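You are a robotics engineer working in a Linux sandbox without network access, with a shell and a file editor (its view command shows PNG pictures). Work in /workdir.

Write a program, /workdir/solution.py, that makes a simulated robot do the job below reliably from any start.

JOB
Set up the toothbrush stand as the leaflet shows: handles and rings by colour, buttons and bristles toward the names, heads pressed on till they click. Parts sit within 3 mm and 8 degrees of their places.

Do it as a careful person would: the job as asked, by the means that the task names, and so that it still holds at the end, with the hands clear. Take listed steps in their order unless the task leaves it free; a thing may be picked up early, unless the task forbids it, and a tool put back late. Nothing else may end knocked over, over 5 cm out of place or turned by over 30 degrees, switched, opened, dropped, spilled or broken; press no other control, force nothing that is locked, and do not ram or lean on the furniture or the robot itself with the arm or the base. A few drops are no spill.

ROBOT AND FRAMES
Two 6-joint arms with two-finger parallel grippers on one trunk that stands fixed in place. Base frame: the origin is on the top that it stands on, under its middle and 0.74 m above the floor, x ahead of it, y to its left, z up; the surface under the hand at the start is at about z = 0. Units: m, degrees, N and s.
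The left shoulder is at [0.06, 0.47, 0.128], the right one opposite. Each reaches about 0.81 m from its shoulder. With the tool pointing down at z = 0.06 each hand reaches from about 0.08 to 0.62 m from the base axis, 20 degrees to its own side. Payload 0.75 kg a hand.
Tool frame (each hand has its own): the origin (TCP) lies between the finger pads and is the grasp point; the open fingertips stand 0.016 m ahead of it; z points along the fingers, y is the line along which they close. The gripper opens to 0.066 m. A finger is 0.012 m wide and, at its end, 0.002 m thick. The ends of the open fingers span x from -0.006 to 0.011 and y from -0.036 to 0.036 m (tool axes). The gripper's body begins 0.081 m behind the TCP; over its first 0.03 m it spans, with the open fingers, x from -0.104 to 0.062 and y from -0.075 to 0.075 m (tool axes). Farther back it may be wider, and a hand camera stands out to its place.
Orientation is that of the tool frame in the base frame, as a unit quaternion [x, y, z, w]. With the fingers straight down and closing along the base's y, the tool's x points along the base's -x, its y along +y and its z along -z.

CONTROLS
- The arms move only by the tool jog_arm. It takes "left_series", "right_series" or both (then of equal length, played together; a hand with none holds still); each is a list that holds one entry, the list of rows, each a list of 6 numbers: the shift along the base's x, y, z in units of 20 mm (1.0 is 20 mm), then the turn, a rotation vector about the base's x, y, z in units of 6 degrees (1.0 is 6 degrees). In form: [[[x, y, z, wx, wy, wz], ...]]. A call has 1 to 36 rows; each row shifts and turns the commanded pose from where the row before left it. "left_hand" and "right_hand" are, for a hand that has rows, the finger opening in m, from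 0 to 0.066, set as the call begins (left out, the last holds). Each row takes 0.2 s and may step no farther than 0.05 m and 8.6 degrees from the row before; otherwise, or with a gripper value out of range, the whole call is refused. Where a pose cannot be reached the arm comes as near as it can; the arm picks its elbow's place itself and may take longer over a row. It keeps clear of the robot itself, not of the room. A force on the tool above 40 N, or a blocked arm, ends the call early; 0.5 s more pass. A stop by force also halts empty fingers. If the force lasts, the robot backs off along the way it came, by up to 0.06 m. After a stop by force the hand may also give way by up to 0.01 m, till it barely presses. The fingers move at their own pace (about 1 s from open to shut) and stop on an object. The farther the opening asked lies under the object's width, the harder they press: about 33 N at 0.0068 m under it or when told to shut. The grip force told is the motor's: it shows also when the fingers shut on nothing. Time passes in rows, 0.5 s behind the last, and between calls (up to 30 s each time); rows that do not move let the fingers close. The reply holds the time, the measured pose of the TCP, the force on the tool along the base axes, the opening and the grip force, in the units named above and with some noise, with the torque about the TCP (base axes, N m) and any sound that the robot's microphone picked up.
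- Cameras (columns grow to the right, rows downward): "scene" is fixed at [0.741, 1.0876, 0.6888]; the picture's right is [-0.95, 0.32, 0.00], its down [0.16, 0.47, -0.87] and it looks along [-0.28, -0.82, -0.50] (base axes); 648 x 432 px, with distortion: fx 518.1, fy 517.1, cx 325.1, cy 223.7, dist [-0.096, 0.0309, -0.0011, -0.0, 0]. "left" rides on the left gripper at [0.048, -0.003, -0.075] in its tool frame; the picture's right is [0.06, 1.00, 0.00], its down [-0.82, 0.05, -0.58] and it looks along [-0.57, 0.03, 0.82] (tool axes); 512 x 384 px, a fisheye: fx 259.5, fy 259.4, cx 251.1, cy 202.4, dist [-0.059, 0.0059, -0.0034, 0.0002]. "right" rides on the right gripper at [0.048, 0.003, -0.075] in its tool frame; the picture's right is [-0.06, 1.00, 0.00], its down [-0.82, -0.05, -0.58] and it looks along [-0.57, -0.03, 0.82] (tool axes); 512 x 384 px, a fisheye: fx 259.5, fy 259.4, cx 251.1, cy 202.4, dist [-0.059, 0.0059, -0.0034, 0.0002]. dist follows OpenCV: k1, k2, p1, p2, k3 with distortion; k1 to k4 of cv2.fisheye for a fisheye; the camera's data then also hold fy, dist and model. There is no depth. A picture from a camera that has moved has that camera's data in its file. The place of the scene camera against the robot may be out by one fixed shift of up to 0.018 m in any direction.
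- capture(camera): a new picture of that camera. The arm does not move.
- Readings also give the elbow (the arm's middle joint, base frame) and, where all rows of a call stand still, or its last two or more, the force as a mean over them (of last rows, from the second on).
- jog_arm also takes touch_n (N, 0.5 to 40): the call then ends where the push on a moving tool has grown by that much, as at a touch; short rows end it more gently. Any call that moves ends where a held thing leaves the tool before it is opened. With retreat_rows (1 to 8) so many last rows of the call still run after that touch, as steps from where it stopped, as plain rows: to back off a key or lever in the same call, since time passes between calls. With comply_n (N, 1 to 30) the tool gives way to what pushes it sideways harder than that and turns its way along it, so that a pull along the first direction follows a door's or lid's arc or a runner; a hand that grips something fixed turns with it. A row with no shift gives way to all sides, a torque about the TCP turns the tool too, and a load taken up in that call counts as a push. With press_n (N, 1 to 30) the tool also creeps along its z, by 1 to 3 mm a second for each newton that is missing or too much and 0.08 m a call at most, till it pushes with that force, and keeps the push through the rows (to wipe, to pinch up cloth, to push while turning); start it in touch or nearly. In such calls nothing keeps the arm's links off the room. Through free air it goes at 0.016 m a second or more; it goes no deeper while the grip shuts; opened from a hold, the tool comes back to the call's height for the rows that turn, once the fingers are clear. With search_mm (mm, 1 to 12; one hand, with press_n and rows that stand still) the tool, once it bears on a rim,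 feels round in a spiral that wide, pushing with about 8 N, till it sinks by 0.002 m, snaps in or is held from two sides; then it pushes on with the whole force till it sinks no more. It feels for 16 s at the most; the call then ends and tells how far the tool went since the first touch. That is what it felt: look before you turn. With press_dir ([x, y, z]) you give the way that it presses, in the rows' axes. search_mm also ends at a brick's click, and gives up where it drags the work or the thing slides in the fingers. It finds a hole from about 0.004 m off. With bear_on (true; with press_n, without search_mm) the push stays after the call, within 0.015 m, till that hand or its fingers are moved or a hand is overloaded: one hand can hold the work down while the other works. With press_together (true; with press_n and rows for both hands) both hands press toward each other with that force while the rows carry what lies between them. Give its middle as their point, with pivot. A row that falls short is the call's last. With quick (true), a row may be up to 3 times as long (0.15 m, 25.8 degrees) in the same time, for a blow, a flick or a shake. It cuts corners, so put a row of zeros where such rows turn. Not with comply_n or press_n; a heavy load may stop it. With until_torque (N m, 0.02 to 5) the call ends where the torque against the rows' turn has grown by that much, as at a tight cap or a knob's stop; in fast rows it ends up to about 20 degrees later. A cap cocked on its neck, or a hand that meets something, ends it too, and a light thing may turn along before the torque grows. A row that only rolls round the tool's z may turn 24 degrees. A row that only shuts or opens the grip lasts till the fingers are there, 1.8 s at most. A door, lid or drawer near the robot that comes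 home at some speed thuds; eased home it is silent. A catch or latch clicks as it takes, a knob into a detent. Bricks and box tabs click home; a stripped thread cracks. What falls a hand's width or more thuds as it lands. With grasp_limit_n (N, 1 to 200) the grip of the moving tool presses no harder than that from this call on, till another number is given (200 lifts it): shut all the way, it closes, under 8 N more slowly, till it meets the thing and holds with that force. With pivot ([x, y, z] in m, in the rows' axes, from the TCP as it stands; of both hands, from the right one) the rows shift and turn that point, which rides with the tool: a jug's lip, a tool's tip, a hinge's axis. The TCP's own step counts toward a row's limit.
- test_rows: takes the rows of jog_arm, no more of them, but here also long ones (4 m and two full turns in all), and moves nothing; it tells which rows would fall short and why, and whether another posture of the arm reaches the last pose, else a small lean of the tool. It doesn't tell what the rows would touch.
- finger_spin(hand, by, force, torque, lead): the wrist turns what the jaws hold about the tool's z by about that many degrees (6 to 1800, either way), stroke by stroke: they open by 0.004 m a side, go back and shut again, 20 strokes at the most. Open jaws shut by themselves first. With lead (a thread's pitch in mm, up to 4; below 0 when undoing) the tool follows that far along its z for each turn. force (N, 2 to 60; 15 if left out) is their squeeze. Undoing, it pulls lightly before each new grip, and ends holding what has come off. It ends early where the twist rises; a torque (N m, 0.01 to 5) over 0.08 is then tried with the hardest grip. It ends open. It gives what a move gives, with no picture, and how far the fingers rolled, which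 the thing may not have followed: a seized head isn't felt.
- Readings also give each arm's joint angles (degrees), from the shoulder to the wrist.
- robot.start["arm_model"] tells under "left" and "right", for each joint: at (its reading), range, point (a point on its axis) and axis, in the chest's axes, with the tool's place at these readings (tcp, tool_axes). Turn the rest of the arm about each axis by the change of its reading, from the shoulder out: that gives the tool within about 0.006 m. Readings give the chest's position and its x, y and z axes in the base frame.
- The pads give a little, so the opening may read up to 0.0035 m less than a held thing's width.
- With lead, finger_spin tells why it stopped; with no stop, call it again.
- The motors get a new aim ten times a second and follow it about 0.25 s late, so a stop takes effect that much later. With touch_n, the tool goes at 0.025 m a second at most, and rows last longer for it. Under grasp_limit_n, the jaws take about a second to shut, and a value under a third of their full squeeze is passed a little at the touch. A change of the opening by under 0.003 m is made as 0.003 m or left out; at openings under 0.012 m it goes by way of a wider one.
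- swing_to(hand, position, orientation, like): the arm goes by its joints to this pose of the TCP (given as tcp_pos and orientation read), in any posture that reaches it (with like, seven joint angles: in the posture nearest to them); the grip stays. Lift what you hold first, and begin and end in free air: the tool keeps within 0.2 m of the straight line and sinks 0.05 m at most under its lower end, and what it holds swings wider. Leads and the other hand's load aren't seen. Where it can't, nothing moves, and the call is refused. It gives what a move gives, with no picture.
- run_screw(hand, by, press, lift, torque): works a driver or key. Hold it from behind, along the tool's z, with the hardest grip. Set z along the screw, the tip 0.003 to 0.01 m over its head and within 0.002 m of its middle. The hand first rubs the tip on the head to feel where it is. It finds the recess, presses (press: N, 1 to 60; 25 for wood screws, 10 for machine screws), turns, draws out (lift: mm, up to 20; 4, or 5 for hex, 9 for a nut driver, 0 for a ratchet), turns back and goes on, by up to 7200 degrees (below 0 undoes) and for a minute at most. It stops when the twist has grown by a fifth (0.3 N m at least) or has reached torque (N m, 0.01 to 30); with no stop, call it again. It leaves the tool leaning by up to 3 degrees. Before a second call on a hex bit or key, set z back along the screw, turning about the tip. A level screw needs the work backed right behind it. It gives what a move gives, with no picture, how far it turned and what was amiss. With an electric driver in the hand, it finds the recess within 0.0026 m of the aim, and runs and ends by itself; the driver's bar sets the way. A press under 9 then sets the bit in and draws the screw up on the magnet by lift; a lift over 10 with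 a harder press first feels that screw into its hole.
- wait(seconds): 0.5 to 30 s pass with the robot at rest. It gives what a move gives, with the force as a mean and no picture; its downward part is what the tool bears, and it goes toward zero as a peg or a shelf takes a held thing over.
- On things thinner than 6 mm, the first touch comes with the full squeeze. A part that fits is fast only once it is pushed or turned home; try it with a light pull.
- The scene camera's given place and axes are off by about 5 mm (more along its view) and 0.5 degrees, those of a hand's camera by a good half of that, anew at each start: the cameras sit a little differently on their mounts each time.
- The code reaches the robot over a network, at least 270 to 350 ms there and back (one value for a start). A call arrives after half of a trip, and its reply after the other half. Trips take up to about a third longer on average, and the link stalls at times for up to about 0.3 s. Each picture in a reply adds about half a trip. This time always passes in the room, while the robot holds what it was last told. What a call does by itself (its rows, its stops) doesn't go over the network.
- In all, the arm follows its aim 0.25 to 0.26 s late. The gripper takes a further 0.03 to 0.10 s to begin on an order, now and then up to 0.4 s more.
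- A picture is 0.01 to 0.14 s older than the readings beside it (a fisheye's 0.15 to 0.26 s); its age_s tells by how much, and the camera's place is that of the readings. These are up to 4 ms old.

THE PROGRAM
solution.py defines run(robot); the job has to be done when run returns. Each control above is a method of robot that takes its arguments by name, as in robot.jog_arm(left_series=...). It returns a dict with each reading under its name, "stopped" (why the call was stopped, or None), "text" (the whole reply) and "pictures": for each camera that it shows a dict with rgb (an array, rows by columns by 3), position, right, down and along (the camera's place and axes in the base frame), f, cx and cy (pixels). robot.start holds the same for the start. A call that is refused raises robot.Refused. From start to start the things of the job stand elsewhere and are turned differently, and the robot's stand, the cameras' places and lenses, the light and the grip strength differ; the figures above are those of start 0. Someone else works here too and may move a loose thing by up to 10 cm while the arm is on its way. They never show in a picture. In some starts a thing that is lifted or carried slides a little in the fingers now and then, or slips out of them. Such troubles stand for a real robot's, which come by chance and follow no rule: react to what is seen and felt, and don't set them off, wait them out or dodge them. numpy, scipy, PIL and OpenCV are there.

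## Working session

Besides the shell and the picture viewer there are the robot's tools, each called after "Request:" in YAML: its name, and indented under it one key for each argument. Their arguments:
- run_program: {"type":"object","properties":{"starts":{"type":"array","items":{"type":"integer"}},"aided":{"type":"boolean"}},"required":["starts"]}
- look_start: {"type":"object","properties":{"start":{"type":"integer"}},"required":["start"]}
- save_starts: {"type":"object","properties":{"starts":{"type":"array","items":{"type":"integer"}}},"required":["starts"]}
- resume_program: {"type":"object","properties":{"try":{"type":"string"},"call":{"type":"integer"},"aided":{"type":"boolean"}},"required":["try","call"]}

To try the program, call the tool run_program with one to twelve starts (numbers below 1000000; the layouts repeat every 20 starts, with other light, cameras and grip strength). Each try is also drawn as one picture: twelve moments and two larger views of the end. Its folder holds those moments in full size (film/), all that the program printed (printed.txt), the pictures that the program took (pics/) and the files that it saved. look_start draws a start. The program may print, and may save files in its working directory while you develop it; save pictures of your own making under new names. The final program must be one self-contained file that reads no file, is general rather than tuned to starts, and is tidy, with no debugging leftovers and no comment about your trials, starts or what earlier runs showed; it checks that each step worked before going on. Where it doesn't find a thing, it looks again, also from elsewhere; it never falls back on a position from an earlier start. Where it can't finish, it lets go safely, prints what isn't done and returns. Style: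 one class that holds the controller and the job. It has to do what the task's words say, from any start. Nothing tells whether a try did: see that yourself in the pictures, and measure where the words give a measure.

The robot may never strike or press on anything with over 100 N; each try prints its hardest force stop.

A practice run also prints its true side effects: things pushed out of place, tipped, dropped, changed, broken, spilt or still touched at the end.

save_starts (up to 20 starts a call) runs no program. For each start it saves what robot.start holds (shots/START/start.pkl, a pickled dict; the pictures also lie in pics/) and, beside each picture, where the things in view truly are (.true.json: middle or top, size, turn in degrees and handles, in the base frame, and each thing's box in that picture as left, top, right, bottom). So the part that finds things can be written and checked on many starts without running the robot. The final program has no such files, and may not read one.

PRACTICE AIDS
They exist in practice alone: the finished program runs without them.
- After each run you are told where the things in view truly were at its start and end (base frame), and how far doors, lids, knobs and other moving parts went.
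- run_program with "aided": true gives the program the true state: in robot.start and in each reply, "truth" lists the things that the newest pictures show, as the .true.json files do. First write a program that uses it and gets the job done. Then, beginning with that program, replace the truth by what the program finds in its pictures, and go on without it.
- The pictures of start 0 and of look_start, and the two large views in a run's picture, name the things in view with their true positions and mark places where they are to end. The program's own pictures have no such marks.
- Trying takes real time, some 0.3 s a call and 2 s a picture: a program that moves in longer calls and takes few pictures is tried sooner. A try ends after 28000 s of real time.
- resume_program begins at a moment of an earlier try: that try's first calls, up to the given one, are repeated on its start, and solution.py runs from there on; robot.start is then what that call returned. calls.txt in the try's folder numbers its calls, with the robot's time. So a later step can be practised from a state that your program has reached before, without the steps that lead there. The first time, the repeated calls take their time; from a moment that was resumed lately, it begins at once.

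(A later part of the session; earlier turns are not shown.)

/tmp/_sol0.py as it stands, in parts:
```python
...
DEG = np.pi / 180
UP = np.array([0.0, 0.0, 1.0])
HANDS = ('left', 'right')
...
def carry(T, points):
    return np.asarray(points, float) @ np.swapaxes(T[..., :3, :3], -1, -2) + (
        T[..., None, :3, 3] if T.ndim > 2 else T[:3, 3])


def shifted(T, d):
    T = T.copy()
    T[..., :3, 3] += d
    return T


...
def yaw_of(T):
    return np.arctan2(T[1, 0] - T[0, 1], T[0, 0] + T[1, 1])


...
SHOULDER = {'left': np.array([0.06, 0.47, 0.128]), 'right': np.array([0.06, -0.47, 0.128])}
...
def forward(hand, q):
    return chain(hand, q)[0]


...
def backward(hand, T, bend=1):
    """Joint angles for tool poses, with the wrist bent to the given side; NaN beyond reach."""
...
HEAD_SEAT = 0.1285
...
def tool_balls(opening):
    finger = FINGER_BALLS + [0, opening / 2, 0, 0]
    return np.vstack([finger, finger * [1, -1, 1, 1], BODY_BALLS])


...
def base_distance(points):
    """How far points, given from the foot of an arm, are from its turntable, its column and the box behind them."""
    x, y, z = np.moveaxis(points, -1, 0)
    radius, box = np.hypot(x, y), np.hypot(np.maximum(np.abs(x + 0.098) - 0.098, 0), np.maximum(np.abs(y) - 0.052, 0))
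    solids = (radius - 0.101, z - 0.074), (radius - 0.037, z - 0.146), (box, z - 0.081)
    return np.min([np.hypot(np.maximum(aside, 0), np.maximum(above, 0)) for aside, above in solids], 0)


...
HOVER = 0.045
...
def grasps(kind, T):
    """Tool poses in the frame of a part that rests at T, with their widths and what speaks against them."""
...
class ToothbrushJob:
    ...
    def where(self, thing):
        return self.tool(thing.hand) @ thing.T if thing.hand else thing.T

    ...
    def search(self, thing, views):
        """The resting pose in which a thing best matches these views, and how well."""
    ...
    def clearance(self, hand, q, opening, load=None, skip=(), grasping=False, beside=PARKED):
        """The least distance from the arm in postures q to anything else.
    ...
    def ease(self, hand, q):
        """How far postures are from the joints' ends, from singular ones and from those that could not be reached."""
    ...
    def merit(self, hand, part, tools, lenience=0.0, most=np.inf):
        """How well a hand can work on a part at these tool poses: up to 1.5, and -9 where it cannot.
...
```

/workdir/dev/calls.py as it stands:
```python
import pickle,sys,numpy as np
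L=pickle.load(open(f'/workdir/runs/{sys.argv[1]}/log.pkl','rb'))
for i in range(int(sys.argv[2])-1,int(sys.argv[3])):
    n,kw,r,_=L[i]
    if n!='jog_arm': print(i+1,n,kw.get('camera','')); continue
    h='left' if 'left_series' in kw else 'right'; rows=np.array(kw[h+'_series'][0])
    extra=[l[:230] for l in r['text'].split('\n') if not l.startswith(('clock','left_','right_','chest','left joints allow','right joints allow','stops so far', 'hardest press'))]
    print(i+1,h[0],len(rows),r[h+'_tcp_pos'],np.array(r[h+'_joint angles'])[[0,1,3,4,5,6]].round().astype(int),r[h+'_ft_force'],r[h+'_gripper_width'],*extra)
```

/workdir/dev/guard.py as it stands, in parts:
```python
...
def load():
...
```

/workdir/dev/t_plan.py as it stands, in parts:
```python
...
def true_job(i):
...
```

```bash
cd /workdir && cat > dev/yaws.py <<'E'
import pickle,sys,numpy as np
for run in sys.argv[1:]:
    L=pickle.load(open(f'/workdir/runs/{run}/log.pkl','rb')); hist={}; stand=None
    for i,(n,kw,r,_) in enumerate(L):
        T=r.get('truth',[]) if n=='capture' else []
        for t in T:
            if t['name'].endswith('stand'): stand=t
        if not stand: continue
        a=np.radians(stand['yaw']); R=np.array([[np.cos(a),np.sin(a)],[-np.sin(a),np.cos(a)]])
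        for t in T:
            p=R@(np.array(t['centre'][:2])-stand['centre'][:2]); k=np.abs(np.array([-.125,-.07,-.015,.04])-p[0]).argmin()
            if abs(p[1])>.012 or abs(p[0]-[-.125,-.07,-.015,.04][k])>.012: continue
            if t['name'].endswith('handle') and abs(t['centre'][2]-.084)<.003 or t['name'].endswith('head') and abs(t['centre'][2]-.178)<.003:
                y=round((t['yaw']-stand['yaw']+180)%360-180); h=hist.setdefault('tbpy'[k]+t['name'].split()[-1][:4],[])
                if not h or h[-1][1]!=y: h.append((i+1,y))
    print(run,' | '.join(k+' '+' '.join('%d@%d'%(y,i) for i,y in v) for k,v in sorted(hist.items())))
E
python dev/yaws.py 020_start60 022_start88 023_start82 023_start83 023_start85 023_start92; cat /tmp/plan0.txt; sed -n '/def seeds/,/def find_table/p' src/40_finding.py
```

```text
020_start60 bhand -7@247 -1@280 | bhead 0@758 | phand 1@204 2@676 | phead -1@687 | thand -1@313 | thead 0@833 | yhand -4@169 -3@594 | yhead 1@594 2@607
022_start88 bhand 2@178 | bhead 0@575 | phand 1@211 | phead 0@621 | thand 1@95 | thead -1@491 | yhand 0@251 1@256 | yhead -1@659
023_start82 bhand 0@169 | bhead 0@597 | phand 1@136 | phead 1@499 | thand 0@203 -1@402 | thead 1@670 | yhand 0@90 1@434 | yhead 0@446
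023_start83 bhand 1@130 2@443 1@454 | bhead -2@454 -1@605 | phand 0@166 1@490 0@501 | phead 1@501 | thand -1@92 -2@392 | thead -2@405 | yhand -2@208 | yhead 1@538
023_start85 bhand 1@185 0@315 1@320 2@346 1@393 2@403 1@732 | bhead 1@743 0@975 | phand -1@222 0@403 -1@475 -5@1151 | thand -2@143 -3@621 -1@999 -5@1002 -9@1064 | thead 0@621 2@999 -2@1002 -6@1064 | yhand 1@264 7@796 8@954 | yhead 3@954
023_start92 bhand -1@168 0@418 | phand 1@137 2@542 3@551 | phead -1@551 | thand 1@306 2@457 | yhand 1@100 | yhead -1@502
0 19s h:R15(1.12) h:R15(1.50) h:R15(1.50) h:R15(1.50) r:L40(1.32) r:L50(0.86) r:L>0(1.12)R20(1.42) r:L>20(1.10)R20(1.42) h:L60(1.04) h:L>10(1.15)R20(1.45) h:L>10(1.14)R20(1.45) h:L>10(1.15)R10(1.50) c:L30(1.42)
1 7s h:L15(1.14) h:L30(1.42) h:L15(1.50) h:L15(1.50) r:R10(1.47) r:L-10(1.42) r:R0(1.47) r:R-10(1.34) h:R10(1.50) h:R10(1.50) h:R20(1.45) h:R40(0.85) c:L60(0.79)
2 11s h:R30(0.95) h:R30(1.42) h:R30(1.42) h:R45(1.34) r:L10(1.47) r:L10(1.47) r:L20(1.42) r:L60(0.39) h:L30(1.40) h:L40(0.56) h:L>30(0.41)R10(1.50) h:L>20(1.15)R10(1.50) c:L15(1.50)
3 13s h:L0(1.42) h:L15(1.50) h:L0(1.42) h:R45(1.34) r:R0(1.47) r:R0(1.47) r:R0(1.47) r:R0(1.47) h:R^-30c(-0.42)L10(1.50) h:R0(1.39) h:R30(1.08) h:R20(1.45) c:R15(1.50)
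4 10s h:R15(1.12) h:R60(1.19) h:R15(1.50) h:R45(1.32) r:L0(1.47) r:L0(1.47) r:L60(0.58) r:L30(1.37) h:L40(0.81) h:L30(1.04) h:L>10(1.20)R10(1.50) h:L>30(1.10)R10(1.50) c:L15(1.50)
5 7s h:R30(0.96) h:R30(0.76) h:R30(1.42) h:R30(1.42) r:L60(0.32) r:L60(0.79) r:L30(1.34) r:L20(1.42) h:L>10(0.72)R50(1.29) h:L>50(0.99)R40(1.34) h:L30c(0.66) h:L30c(0.70) c:L15(1.50)
6 11s h:R-45(0.74) h:R15(1.22) h:R30(1.42) h:R30(1.32) r:L0(1.47) r:L-10(1.38) r:L0(1.47) r:L-20(1.37) h:L10(1.50) h:L10(1.50) h:L40(1.34) h:L80(1.06) c:L>-30(0.71)R60(1.26)
7 11s h:L15(1.02) h:L15(1.50) h:L45(1.34) h:L15(1.50) r:R0(1.47) r:R0(1.38) r:R20(1.42) r:L20(1.42) h:R10(1.43) h:R40(1.18) h:R>10(1.20)L10(1.50) h:R>20(1.15)L10(1.50) c:R15(1.50)
8 14s h:L0(1.42) h:L15(1.50) h:L15(1.50) h:L45(1.23) r:L10(1.47) r:R10(1.47) r:R0(1.47) r:R0(1.47) h:R^-30c(-0.42)L10(1.50) h:R30c(0.70) h:R30(1.10) h:R20(1.45) c:R15(1.50)
9 17s h:R15(1.14) h:R15(1.42) h:R15(1.50) h:R15(1.50) r:L30(1.37) r:L40(1.32) r:L50(0.52) r:L>20(0.41)R10(1.47) h:L30c(0.70) h:L>30(0.76)R20(1.45) h:L>40(0.83)R20(1.45) h:L>30(0.76)R20(1.45) c:L15(1.50)
10 4s h:R0(1.42) h:R15(1.16) h:R15(1.16) h:R30(0.88) r:L40(1.32) r:L30(1.34) r:L20(1.42) r:L10(1.47) h:L60(1.14) h:L40(1.30) h:L30(1.40) h:L20(1.45) c:L15(1.50)
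11 13s h:L0(1.42) h:L15(1.44) h:L15(1.50) h:L15(1.25) r:R20(1.42) r:L10(1.47) r:R0(1.47) r:R0(1.47) h:R^-30c(-0.42)L10(1.50) h:R30c(0.70) h:R30(1.06) h:R20(1.45) c:R15(1.50)
12 12s h:L0(1.34) h:L15(1.50) h:L30(1.42) h:L15(1.50) r:R10(1.47) r:R10(1.47) r:L30(1.37) r:L10(1.44) h:R40(1.34) h:R60(0.43) h:R>10(0.99)L10(1.50) h:R>10(1.05)L10(1.50) c:L15(1.50)
13 19s h:R15(1.18) h:R15(1.50) h:R15(1.50) h:R15(1.50) r:L40(1.32) r:L50(0.95) r:L>20(0.91)R10(1.47) r:L>20(0.90)R10(1.47) h:L45c(0.60) h:L>0(0.83)R20(1.45) h:L>10(1.00)R10(1.50) h:L>0(0.94)R10(1.50) c:L30(1.42)
14 12s h:R0(1.42) h:R15(1.50) h:R15(1.50) h:R15(1.50) r:L30(1.37) r:L40(1.24) r:R30(1.26) r:L>0(1.01)R10(1.47) h:L40(1.27) h:L60(1.04) h:L>10(1.07)R10(1.50) h:L>10(1.01)R20(1.45) c:L30(1.42)
15 6s h:L0(1.42) h:L30(1.32) h:L15(1.50) h:R45(1.34) r:R30(1.37) r:R50(0.69) r:R-20(0.91) r:R10(1.47) h:R>30(1.10)L20(1.45) h:R10(1.35) h:R10(1.50) h:R40(0.60) c:R15(1.50)
16 12s h:L0(1.42) h:R45(1.34) h:L15(1.44) h:R45(1.34) r:R10(1.47) r:R0(1.47) r:R0(1.47) r:R0(1.47) h:R^-30c(-0.42)L10(1.50) h:R0(1.21) h:R30(1.06) h:R20(1.45) c:R15(1.50)
    def seeds(self, thing, views, masks, n):
        """Places where a thing might be, going by the pixels of its colour."""
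        random, kind, T = self.random, thing.kind, thing.T
        tilt = np.round(tilt_of(T) / (np.pi / 2)) % 2 * np.pi / 2
        found = [np.r_[carry(T, LENGTH.get(kind, 0) / 2 * UP)[:2], np.arctan2(T[1, 2], T[0, 2]) if tilt else yaw_of(T), tilt, 0]]
        for view, mask in zip(views, masks):
            v, u = np.nonzero(view.like[thing.hue] * mask > 0.5)
            if not len(u):
                continue
            chosen = random.integers(len(u), size=4 * n)
            tilt = random.choice([0, 90 * DEG, 50 * DEG], 4 * n, p=[0.5, 0.4, 0.1]) * (kind in PROFILES)
            places = np.c_[np.zeros((4 * n, 2)), random.uniform(-np.pi, np.pi, 4 * n), tilt, np.zeros(4 * n)]
            if kind in SLABS:
                spots = random.uniform([-0.5, -0.5, 1], [0.5, 0.5, 1], (4 * n, 3)) * SLABS[kind]
            elif kind == 'leaflet':
                spots = LEAFLET[0] + random.uniform(0, 1, (4 * n, 2)) @ (LEAFLET[[1, 3]] - LEAFLET[0])
            else:
                spots = random.uniform(0.1, 0.8, (4 * n, 1)) * LENGTH[kind] * UP
            spots = carry(self.resting(kind, places), spots[:, None])[:, 0]
            level = spots[:, 2] + (kind in PROFILES) * random.uniform(0, 0.012, 4 * n)
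            places[:, :2] = (on_level(view, np.c_[u[chosen], v[chosen]], level) - spots)[:, :2]
            found.append(places[self.on_table(places)][:n])
        for slab in self.things if kind in PROFILES else ():
            if slab.kind in SEATS:
                seats = carry(slab.T, np.vstack([SEATS[slab.kind], SEATS[slab.kind] * [-1, 1, 1]]))
                found.append(np.c_[seats[:, :2], np.zeros((len(seats), 3))])
        return np.vstack(found)

    def on_table(self, points, margin=0.0):
        return ((points[..., :2] > self.table[0] + margin) & (points[..., :2] < self.table[1] - margin)).all(-1)

    def search(self, thing, views):
        """The resting pose in which a thing best matches these views, and how well."""
        kind, random = thing.kind, self.random
        masks = [self.open_mask(view, thing) for view in views]
        small = kind in PROFILES
        places = self.seeds(thing, views, masks, (2000 if small else 6000) // len(views))
        step = np.array([0.008, 0.008, 0.4, 0.3] if small else [0.03, 0.03, 0.15, 0])
        for widen, kept in ((2.5, 80), (2, 60), (2, 40), (1.5, 25), (1, 15), (1, 8), (1, 4), (1, 1)):
            T = self.resting(kind, places)
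            shown, alike = 0.3, 0.0
            for view, mask in zip(views, masks):
                weight = np.minimum(view.focal[0] / 500 / np.linalg.norm(T[:, :3, 3] - view.T[:3, 3], axis=1), 2) ** 2
                seen, matched = self.match(view, mask, thing, T, widen)
                shown, alike = shown + weight * seen, alike + weight * matched
            unusual = 0.04 * (places[:, 3] > 0) + 0.04 * ~np.isin(places[:, 3], (0, 90 * DEG))
            score = alike / shown * self.on_table(places) - unusual
            order = np.argsort(-score)[:kept]
            best = T[order[0]], score[order[0]]
            changed = np.repeat(places[order], 500 // kept, 0)
            changed[:, :3] += step[:3] * random.normal(size=(len(changed), 3)) * random.lognormal(-0.5, 1, (len(changed), 1))
            changed[:, 2] += np.pi * (random.random(len(changed)) < 0.15)
            changed[:, 4] += random.choice([0, 0.3, 3], len(changed)) * random.normal(size=len(changed))
            leaning = (changed[:, 3] > 0) & (random.random(len(changed)) < 0.4)
            changed[leaning, 3] = np.clip(changed[leaning, 3] + step[3] * random.normal(size=leaning.sum()), 0, 90 * DEG)
            places, step = np.vstack([places[order], changed]), step * 0.72
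        return best

    def find_table(self, views):
```

```bash
cd /workdir && grep -h "plan head.  *[lr]\|SETBACK" runs/023_start83/trace.txt runs/022_start88/trace.txt runs/020_start68/trace.txt runs/023_start82/trace.txt | cut -c1-100; tail -3 /tmp/plan0.txt; cat > /tmp/p.py <<'E'
exec(open('/workdir/dev/t_plan.py').read().split("if __name__")[0])
for i in (3,8,11,16):
    job=true_job(i); print(i,'board',job.board.T[:2,3].round(3),round(yaw_of(job.board.T)/DEG),'stand',job.stand.T[:2,3].round(3),round(yaw_of(job.stand.T)/DEG))
    for h in job.heads:
        h.holder,h.seat=job.handles[0],HEAD_SEAT*UP
        G,w,a=grasps('head',h.T); k=w==.011; out=[]
        for hand in HANDS:
            m=job.merit(hand,h,h.T@G[k]); z=G[k][:,:3,2]; pitch=np.arccos(-z[:,2])*np.where(G[k][:,2,0]>0,-1,1)/DEG
            out+=['%s%d:%.1f'%(hand[0],round(p),x) for p,x in zip(pitch,m) if x>0]
        print('  ',h.T[:2,3].round(3),*out)
E
OMP_NUM_THREADS=1 python /tmp/p.py
```

```text
SETBACK 215 something is not where it was
   plan head0 right final pitch 40 w 0.011 worth 0.65
   plan head1 right final pitch 20 w 0.011 worth 1.06
   plan head2 right final pitch 10 w 0.011 worth 1.50
   plan head3 right final pitch 10 w 0.011 worth 1.50
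SETBACK 271 something is not where it was
SETBACK 382 no free way for the right arm
   plan head0 right relay [ 0.25 -0.55] pitch 20 w 0.011 worth 0.14
   plan head0 left final pitch 10 w 0.011 worth 1.50
   plan head1 right final pitch 40 w 0.011 worth 1.05
   plan head1 left final pitch 0 w 0.011 worth 1.45
   plan head2 right final pitch 10 w 0.011 worth 1.50
   plan head3 right final pitch 20 w 0.011 worth 1.11
SETBACK 710 the cup has moved in the fingers
SETBACK 729 something is not where it was
   plan head0 right relay [0.09  0.115] pitch 10 w 0.011 worth 1.10
   plan head0 left final pitch 10 w 0.011 worth 1.50
   plan head1 right final pitch 60 w 0.011 worth 1.16
SETBACK 460 the right arm fell short
   plan head1 right final pitch -60 w 0.011 worth 0.87
SETBACK 467 the right arm fell short
   plan head1 right final pitch 40 w 0.011 worth 0.81
SETBACK 476 the right arm fell short
   plan head1 right final pitch -40 w 0.011 worth 0.44
SETBACK 483 the right arm fell short
   plan head1 right final pitch 70 w 0.011 worth 0.67
SETBACK 490 the right arm fell short
   plan head1 right relay [ 0.48  -0.515] pitch 30 w 0.0086 worth 0.29
SETBACK 533 no free way for the left arm
   plan head1 right relay [0.09  0.145] pitch 30 w 0.0086 worth 0.30
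SETBACK 563 something is not where it was
SETBACK 567 something is not where it was
SETBACK 571 the head is not where it seemed to be
SETBACK 576 no way to handle the head
   plan head2 right final pitch 10 w 0.011 worth 1.50
   plan head3 right final pitch 10 w 0.011 worth 1.50
SETBACK 661 no way to handle the head
SETBACK 661 no way to handle the head
SETBACK 661 no way to handle the head
SETBACK 294 no free way for the left arm
SETBACK 311 no free way for the left arm
SETBACK 358 no room to work on the teal ring
   plan head0 left final pitch 0 w 0.011 worth 1.26
   plan head1 left final pitch 40 w 0.011 worth 0.93
   plan head2 left perch pitch -45 w 0.0086 worth -1.09
SETBACK 515 the grip on the head is amiss
   plan head2 left perch pitch -45 w 0.0086 worth -1.09
   plan head2 right final pitch 40 w 0.011 worth 1.40
   plan head3 left relay [0.2  0.18] pitch 40 w 0.011 worth 0.52
   plan head3 right final pitch 30 w 0.011 worth 1.18
15 6s h:L0(1.42) h:L30(1.32) h:L15(1.50) h:R45(1.34) r:R30(1.37) r:R50(0.69) r:R-20(0.91) r:R10(1.47) h:R>30(1.10)L20(1.45) h:R10(1.35) h:R10(1.50) h:R40(0.60) c:R15(1.50)
16 12s h:L0(1.42) h:R45(1.34) h:L15(1.44) h:R45(1.34) r:R10(1.47) r:R0(1.47) r:R0(1.47) r:R0(1.47) h:R^-30c(-0.42)L10(1.50) h:R0(1.21) h:R30(1.06) h:R20(1.45) c:R15(1.50)
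17 12s h:R75(1.19) h:R15(1.50) h:R15(1.50) h:R15(1.50) r:L20(1.42) r:L30(1.37) r:L40(1.01) r:L50(0.65) h:L40(1.34) h:L60(1.06) h:L>20(0.78)R20(1.45) h:L>30(0.09)R20(0.91) c:L15(1.50)
3 board [ 0.15  -0.305] -90 stand [ 0.151 -0.069] -87
   [ 0.061 -0.333]
   [ 0.12  -0.333] r-30:1.2 r30:1.2 r40:1.2
   [ 0.18  -0.333] r-60:1.2 r-50:1.3 r-40:1.5 r-30:1.5 r-20:1.5 r-10:1.5 r10:1.3 r20:1.5 r30:1.5 r40:1.4 r50:1.3 r60:1.0 r70:0.9 r80:0.8
   [ 0.24  -0.333] r-60:1.3 r-50:1.5 r-40:1.5 r-30:1.5 r-20:1.5 r-10:1.5 r0:1.5 r10:1.0 r-10:0.7 r0:1.5 r10:1.5 r20:1.5 r30:1.4 r40:1.3 r50:1.3 r60:1.2 r70:0.9
8 board [ 0.15  -0.305] -90 stand [ 0.188 -0.037] -101
   [ 0.061 -0.333]
   [ 0.12  -0.333] r-30:1.2 r30:1.2 r40:1.2
   [ 0.18  -0.333] r-60:1.2 r-50:1.3 r-40:1.5 r-30:1.5 r-20:1.5 r-10:1.5 r10:1.3 r20:1.5 r30:1.5 r40:1.4 r50:1.3 r60:1.0 r70:0.9
   [ 0.24  -0.333] r-40:0.8 r-30:1.5 r-20:1.5 r-10:1.5 r0:1.5 r10:1.0 r-10:0.7 r0:1.5 r10:1.5 r20:1.5 r30:1.4 r40:1.3 r50:1.3
11 board [ 0.15  -0.305] -90 stand [ 0.171 -0.017] -96
   [ 0.061 -0.333]
   [ 0.12  -0.333] r-30:1.2 r30:1.2 r40:1.2
   [ 0.18  -0.333] r-60:1.2 r-50:1.3 r-40:1.5 r-30:1.5 r-20:1.5 r-10:1.5 r10:1.3 r20:1.5 r30:1.5 r40:1.4 r50:1.3 r60:1.0 r70:0.3
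   [ 0.24  -0.333] r-30:0.7 r-20:1.5 r-10:1.5 r0:1.5 r10:1.0 r-10:0.7 r0:1.5 r10:1.5 r20:1.5 r30:1.4 r40:1.3 r50:1.0
16 board [ 0.15  -0.305] -90 stand [ 0.167 -0.054] -88
   [ 0.061 -0.333]
   [ 0.12  -0.333] r-30:1.2 r30:1.2 r40:1.2
   [ 0.18  -0.333] r-60:1.2 r-50:1.3 r-40:1.5 r-30:1.5 r-20:1.5 r-10:1.5 r10:1.3 r20:1.5 r30:1.5 r40:1.4 r50:1.3 r60:1.0 r70:0.9 r80:0.8
   [ 0.24  -0.333] r-40:1.5 r-30:1.5 r-20:1.5 r-10:1.5 r0:1.5 r10:1.0 r-10:0.7 r0:1.5 r10:1.5 r20:1.5 r30:1.4 r40:1.3 r50:1.3 r60:1.2 r70:0.8
```

```bash
cd /workdir && cat > /tmp/p.py <<'E'
exec(open('/workdir/dev/t_plan.py').read().split("if __name__")[0])
job=true_job(3); h=job.heads[0]
h.holder,h.seat=job.handles[0],HEAD_SEAT*UP
G,w,a=grasps('head',h.T); k=w==.011
for hand in HANDS:
  for g in G[k]:
    T=h.T@g; q=backward(hand,T); q2=backward(hand,shifted(T,HOVER*UP)); pitch=np.arccos(-g[2,2])*np.where(g[2,0]>0,-1,1)/DEG
    if job.ease(hand,q)>-12*DEG: print(hand,round(pitch),T[:3,2].round(2),(q/DEG).round(),'ease %.0f %.0f'%(job.ease(hand,q)/DEG,job.ease(hand,q2)/DEG),(job.clearance(hand,np.array([q,q2]),.03,skip=[h],grasping=True)*1e3).round())
E
OMP_NUM_THREADS=1 python /tmp/p.py; grep -n "plan head0 " -A12 runs/023_start83/trace.txt | cut -c1-150 | head -14; python dev/calls.py 023_start83 378 383
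```

```text
right -60 [-0.87 -0.   -0.5 ] [ 37.   0. 146.  31.  88.  20.] ease 24 21 [-12.  -6.]
right -50 [-0.77 -0.   -0.64] [ 40.  -9. 147.  30.  85.  25.] ease 21 21 [-13.  15.]
right -40 [-0.64  0.   -0.77] [ 45. -17. 148.  27.  81.  33.] ease 18 18 [-6. 15.]
right -30 [-0.5  -0.   -0.87] [ 52. -25. 149.  24.  77.  42.] ease 14 14 [ -5. -17.]
right -20 [-0.34  0.   -0.94] [ 61. -32. 150.  18.  73.  54.] ease 11 11 [-31. -48.]
right -10 [-0.17 -0.   -0.98] [ 74. -37. 150.  10.  70.  70.] ease 8 8 [-57. -72.]
right 0 [ 0.  0. -1.] [ 88. -39. 150.  -0.  69.  88.] ease 7 7 [-64. -78.]
right 10 [ 0.17 -0.   -0.98] [103. -38. 150. -10.  70. 107.] ease 8 8 [-61. -75.]
right 20 [ 0.34  0.   -0.94] [116. -33. 150. -19.  73. 123.] ease 10 10 [-37. -54.]
right 30 [ 0.5   0.   -0.87] [126. -27. 150. -24.  77. 136.] ease 13 13 [ -4. -23.]
right 40 [ 0.64  0.   -0.77] [134. -19. 149. -28.  82. 146.] ease 17 17 [-5.  8.]
right 50 [ 0.77  0.   -0.64] [139. -11. 148. -30.  85. 153.] ease 16 21 [-6. 26.]
right 60 [ 0.87  0.   -0.5 ] [142.  -2. 146. -32.  89. 159.] ease 10 16 [-8. 26.]
right 70 [ 0.94  0.   -0.34] [145.   7. 145. -33.  93. 164.] ease 5 11 [-15.  25.]
right 80 [ 0.98  0.   -0.17] [146.  16. 144. -34.  97. 169.] ease 0 6 [-17.  14.]
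right -60 [ 0.87 -0.   -0.5 ] [143.   0. 146. -32.  88. -20.] ease 24 21 [-11.  26.]
right -50 [ 0.77 -0.   -0.64] [140.  -9. 147. -30.  85. -26.] ease 21 21 [-8. 26.]
right -40 [ 0.64 -0.   -0.77] [135. -18. 149. -28.  81. -33.] ease 18 18 [-6. 14.]
right -30 [ 0.5  -0.   -0.87] [128. -25. 149. -24.  77. -42.] ease 14 14 [ -5. -18.]
right -20 [ 0.34 -0.   -0.94] [118. -32. 150. -18.  73. -54.] ease 11 11 [-31. -49.]
right -10 [ 0.17 -0.   -0.98] [106. -37. 150. -10.  70. -70.] ease 8 8 [-58. -72.]
right 0 [-0.  0. -1.] [ 91. -39. 150.   0.  69. -89.] ease 7 7 [-64. -77.]
right 10 [-0.17  0.   -0.98] [  76.  -37.  150.   10.   70. -108.] ease 8 8 [-60. -74.]
right 20 [-0.34  0.   -0.94] [  63.  -33.  150.   19.   73. -124.] ease 10 10 [-36. -53.]
right 30 [-0.5   0.   -0.87] [  53.  -27.  149.   24.   77. -136.] ease 14 14 [ -4. -23.]
right 40 [-0.64  0.   -0.77] [  46.  -19.  149.   28.   82. -146.] ease 17 17 [-5.  9.]
right 50 [-0.77  0.   -0.64] [  41.  -10.  148.   30.   86. -153.] ease 16 21 [-6. 26.]
right 60 [-0.87  0.   -0.5 ] [  38.   -1.  146.   32.   89. -159.] ease 10 16 [-15.  22.]
right 70 [-0.94  0.   -0.34] [  35.    7.  145.   33.   93. -164.] ease 5 11 [-15.   5.]
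right 80 [-0.98  0.   -0.17] [  34.   16.  143.   34.   97. -169.] ease 0 6 [-17.  -8.]
298:   plan head0 right final pitch 40 w 0.011 worth 0.65
299-360 [856s] pick head0 
300-   #112 r stan:F(0.40,1.00,0.99,106,4)e[3,3,1]y1 boar:F head0:F(0.93,0.45)e[7,1,0]y1 head1:F head3:T head0:-2~2.0
301-   #113 r stan:F(0.39,1.00,1.00,110,1)e[3,3,1]y1 boar:F head0:F(0.95,0.61)e[7,1,0]y1 head1:F head3:F head0:-1~2.0
302-   #114 r stan:F(0.34,1.00,1.00,109,1)e[2,3,1]y1 boar:F head0:F(0.89,1.00,0.82,128,4)e[7,1,0]y1 head1:F head3:F
303-   shut 0.0099 31.3
304-   #115 r stan:F(0.37,1.00,1.00,107,0)e[2,3,1]y1 boar:F head0*:F(0.76,1.00,0.74,84,0)e[8,1,0]y2
305-   plan head0* right final pitch 41 w None worth 1.08
306-375 [881s] fit_in head0*  
307-   #116 r leaf:T bloc:F thand:F(0.45,0.88,0.86,94,6)e[1,3,1]y2 bhand:F phand:F tring:F bring:F pring:F head0*:F(0.71,0.93,0.81,93,0)e[0,2,0]y2t6/6
308-   #117 r leaf:T bloc:F thand:F(0.23,0.98,0.84,62,7)e[2,3,1]y2 head0*:F(0.72,0.97,0.89,101,0)e[1,3,2]y-0t32/32
309-   #118 r leaf:T boar:T bloc:T thand:H(0.00,0.00)e[2,3,1]y2 head0*:F(0.62,1.00,0.78,89,0)e[0,3,0]y2
310-384 [943s] feel_in head0* 
378 capture right
379 r 36 [0.1851, 0.0487, 0.2613] [ 82  37  29 -14 105  21] [-0.3, 2.4, 2.3] 0.0099
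380 r 6 [0.1856, 0.0528, 0.2139] [ 81  40  32 -13 104  21] [1.1, 0.0, 1.8] 0.0099
381 capture right
382 r 35 [0.1443, 0.0501, 0.2645] [ 96  41  31 -46 108  82] [-0.4, -1.0, 1.1] 0.0099
383 capture right
```

```bash
cd /workdir && ls runs/021_start0 runs/021_start8 dev | head -80; head -c 1500 runs/021_start8/solution.py | tail -c 100; tail -40 runs/021_start8/solution.py; tail -2 /tmp/plan0.txt
```

```text
dev:
aid.py
build.sh
cal1.py
cal2.py
calls.py
exp1.py
exp2.py
exp3.py
exp4.py
exp5.py
fing.py
g13.py
geo.py
guard.py
helpers.py
kin0.py
layouts.pkl
lib.py
lib0.py
maps.py
mont.py
only_cup.py
plot.py
seg.sh
shots.py
srv.py
standfit.py
sub.py
t_button.py
t_head.py
t_plan.py
t_slide.py
t_survey.py
tr.sh
trace.py
yaws.py

runs/021_start0:
calls.txt
film
film.png
guard.pkl
pics
printed.txt
solution.py

runs/021_start8:
calls.txt
film
film.png
guard.pkl
pics
printed.txt
solution.py
(R, float)
    T = np.zeros(np.broadcast_shapes(p.shape[:-1], R.shape[:-2]) + (4, 4))
    T[..., :3,
import pickle, time
PARKED = np.array([0, -25, 75, 0, 100, 0]) * DEG
def selfdist(hand, q, op):
    b = tool_balls(op); tool = carry(forward(hand, q), b[:, :3]); upper, fore = arm_balls(hand, q)
    ua = (np.linalg.norm(tool[:, None] - upper, axis=-1).min(-1) - LINK_RADIUS - b[:, 3]).min()
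    base = (ball_distance(tool - SHOULDER[hand], BASE_BALLS) - b[:, 3]).min()
    post = min((ball_distance(tool, POST_BALLS) - b[:, 3]).min(), ball_distance(fore, POST_BALLS).min() - LINK_RADIUS)
    return ua, base, post, (tool[:, 2] - b[:, 3]).min()
def run(robot):
    hand = 'right' if robot.start['left_tcp_pos'][1] * 1e4 % 2 < 1 else 'left'
    hand = HAND_OF(robot)
    r = robot.jog_arm(**{hand + '_series': [[[0, 0, 1, 0, 0, 0]] * 8 + [[0] * 6] * 6], hand + '_hand': 0.03})
    q0 = np.array(r[hand + '_joint angles'])[[0, 1, 3, 4, 5, 6]] * JOINT_SIGNS[hand] * DEG
    rng = np.random.default_rng(5 + (hand == 'left')); out = []; t0 = time.time(); n = 0
    lo = np.maximum(JOINT_RANGE[0] + 6 * DEG, np.array([-180, -180, 24, -180, 14, -180]) * DEG); hi = JOINT_RANGE[1] - 6 * DEG
    while time.time() - t0 < 420 and len(out) < 1500:
        kind = rng.choice(3, p=[.55, .3, .15])
        a, rad = rng.uniform(-np.pi, np.pi), rng.uniform(.05, .3)
        p = (SHOULDER[hand] * [1, 1, 0] if kind < 2 else 0) + np.array([rad * np.cos(a), rad * np.sin(a), rng.uniform(0.01, .3 if kind else .14)])
        if abs(p[1]) > .55: continue
        R = hand_axes(rng.uniform(-np.pi, np.pi), rng.uniform(-80, 80) * DEG) @ about(0, rng.normal(0, .1))
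        q = backward(hand, pose(p, R))
        if not np.all((q > lo) & (q < hi)): continue
        if about(1, q[1])[0] @ UPPER_ARM + FOREARM * np.sin(q[1] + q[2]) < .08: continue
        d = selfdist(hand, q, .03)
        if d[3] < -.005 or not -.03 < d[[1, 0, 2][kind]] < .005: continue
        high = q.copy(); high[1] -= 12 * DEG; high[2] = min(q[2] - 25 * DEG, 110 * DEG)
        if kind == 2: high[0] *= .5
        mid = high.copy(); mid[1:3] = PARKED[1:3]
        if min(selfdist(hand, high, .03)[:3]) < .045: continue
        Q = np.vstack([np.linspace(q0, mid, 8)[1:], np.linspace(mid, high, 3)[1:], np.linspace(high, q, 28)[1:]])
        T = forward(hand, np.vstack([q0, Q])); T[0] = pose(r[hand + '_tcp_pos'], Rotation.from_quat(r[hand + '_orientation']).as_matrix())
        rows = [(gap(A, B) / np.array([.02] * 3 + [6 * DEG] * 3)).tolist() for A, B in zip(T[:-1], T[1:])]
        try: a = robot.test_rows(**{hand + '_series': [rows]})
        except robot.Refused as e: a = dict(text='REFUSED ' + str(e))
        out.append((kind, Q, a['text']))
        if len(out) < 3: print({k: v for k, v in a.items() if k != 'pictures'})
    print(hand, len(out), time.time() - t0); pickle.dump((hand, r, out), open('guard.pkl', 'wb'))
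def HAND_OF(robot): return 'right' if robot.start['left_tcp_pos'][1] > .7 else 'left'
18 11s h:R75(1.19) h:R15(1.50) h:R15(1.50) h:R15(1.50) r:L30(1.37) r:L50(0.59) r:L50(0.79) r:L>20(0.92)R30(1.37) h:L50(1.29) h:L70(1.19) h:L>10(0.92)R50(1.29) h:L>10(1.00)R20(1.45) c:L30(1.42)
19 13s h:R0(1.41) h:R15(1.50) h:R15(1.50) h:R15(1.50) r:L40(1.31) r:L50(1.13) r:R50(1.26) r:L>30(0.96)R0(1.47) h:L45c(0.62) h:L>30(1.00)R10(1.50) h:L>10(1.05)R10(1.50) h:L>10(1.04)R10(1.50) c:L30(1.42)
```

```bash
cd /workdir && cat > /tmp/g.py <<'E'
exec(open('/workdir/dev/lib.py').read())
import re
rows=[]
for run in ('021_start0','021_start8'):
    hand,r,out=pickle.load(open(f'runs/{run}/guard.pkl','rb'))
    for kind,Q,text in out:
        if kind!=0 or 'REFUSED' in text: continue
        m=re.search(r'rows? (\d+)',text); bad=int(m[1])-1 if m and 'short' in text else None
        b=tool_balls(.03); P=carry(forward(hand,Q),b[:,:3])-SHOULDER[hand]*[1,1,0]; d=base_distance(P)-b[:,3]
        i=bad if bad is not None else d.min(1).argmin(); k=d[i].argmin()
        rows.append((bad is not None,d[i,k],k,*P[i,k],*b[k]))
print(out[0][2][:300]); rows=np.array(rows); print(len(rows))
for name,sel in (('finger',rows[:,2]<46),('rail',(rows[:,2]>=46)&(rows[:,2]<56)),('cam',rows[:,2]==56),('back',rows[:,2]==57),('rest',rows[:,2]>57)):
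    for nm,s2 in (('low',rows[:,5]<.1),('high',rows[:,5]>=.1)):
        R=rows[sel&s2]; 
        if len(R)>3: print(name,nm,'fail at',np.percentile(R[R[:,0]==1,1]*1e3,[10,50,75,90]).round() if (R[:,0]==1).any() else '',(R[:,0]==1).sum(),'ok min',np.sort(R[R[:,0]==0,1]*1e3)[:8].round(),(R[:,0]==0).sum())
exec(open('/workdir/dev/t_plan.py').read().split("if __name__")[0].split('\n',1)[1])
job=true_job(3); h=job.heads[0]; G,w,a=grasps('head',h.T)
for g in G[w==.011][9:13]:
    b=tool_balls(.03); P=carry(h.T@g,b[:,:3])-SHOULDER['right']*[1,1,0]; d=base_distance(P)-b[:,3]; k=d.argmin(); print(k,b[k],P[k].round(3),d[k])
E
OMP_NUM_THREADS=1 python /tmp/g.py
```

```text
left hand would fall short: row 33, 34, 35, 36 (row 33: the arm would meet the robot's body; short by 0.007 m and 1.0 degrees; no clear posture reaches the last pose from here)
2243
finger low fail at [-1.  7. 10. 13.] 1310 ok min [ 6.  7. 10. 10. 11. 11. 12. 12.] 18
finger high fail at [  2.  13. 172. 233.] 448 ok min [-4. -4. -3. -3. -1. -1.  0.  1.] 109
rail low fail at [ 1.  7. 10. 14.] 25 ok min [] 0
rail high fail at [  5.  12. 252. 266.] 100 ok min [ 6. 11. 11. 16. 17. 17. 17. 17.] 14
cam low fail at [-4. -3.  1.  4.] 9 ok min [ 5. 20.] 2
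cam high fail at [  4.  18. 255. 281.] 25 ok min [] 0
back low fail at [-12.   2.   7.  12.] 67 ok min [-5.  3.  5.  7.] 4
back high fail at [ -4.   8. 234. 268.] 85 ok min [-9. -6. -1.  4.  5.  7.  8.  8.] 27
28 [ 0.007  -0.021  -0.002   0.0045] [-0.008  0.116  0.086] 0.01473830934184463
28 [ 0.007  -0.021  -0.002   0.0045] [-0.009  0.116  0.084] 0.01354789379012589
28 [ 0.007  -0.021  -0.002   0.0045] [-0.009  0.116  0.081] 0.012551470099910735
30 [ 0.007  -0.0245 -0.014   0.0065] [-0.02   0.112  0.085] 0.010935502299575527
```

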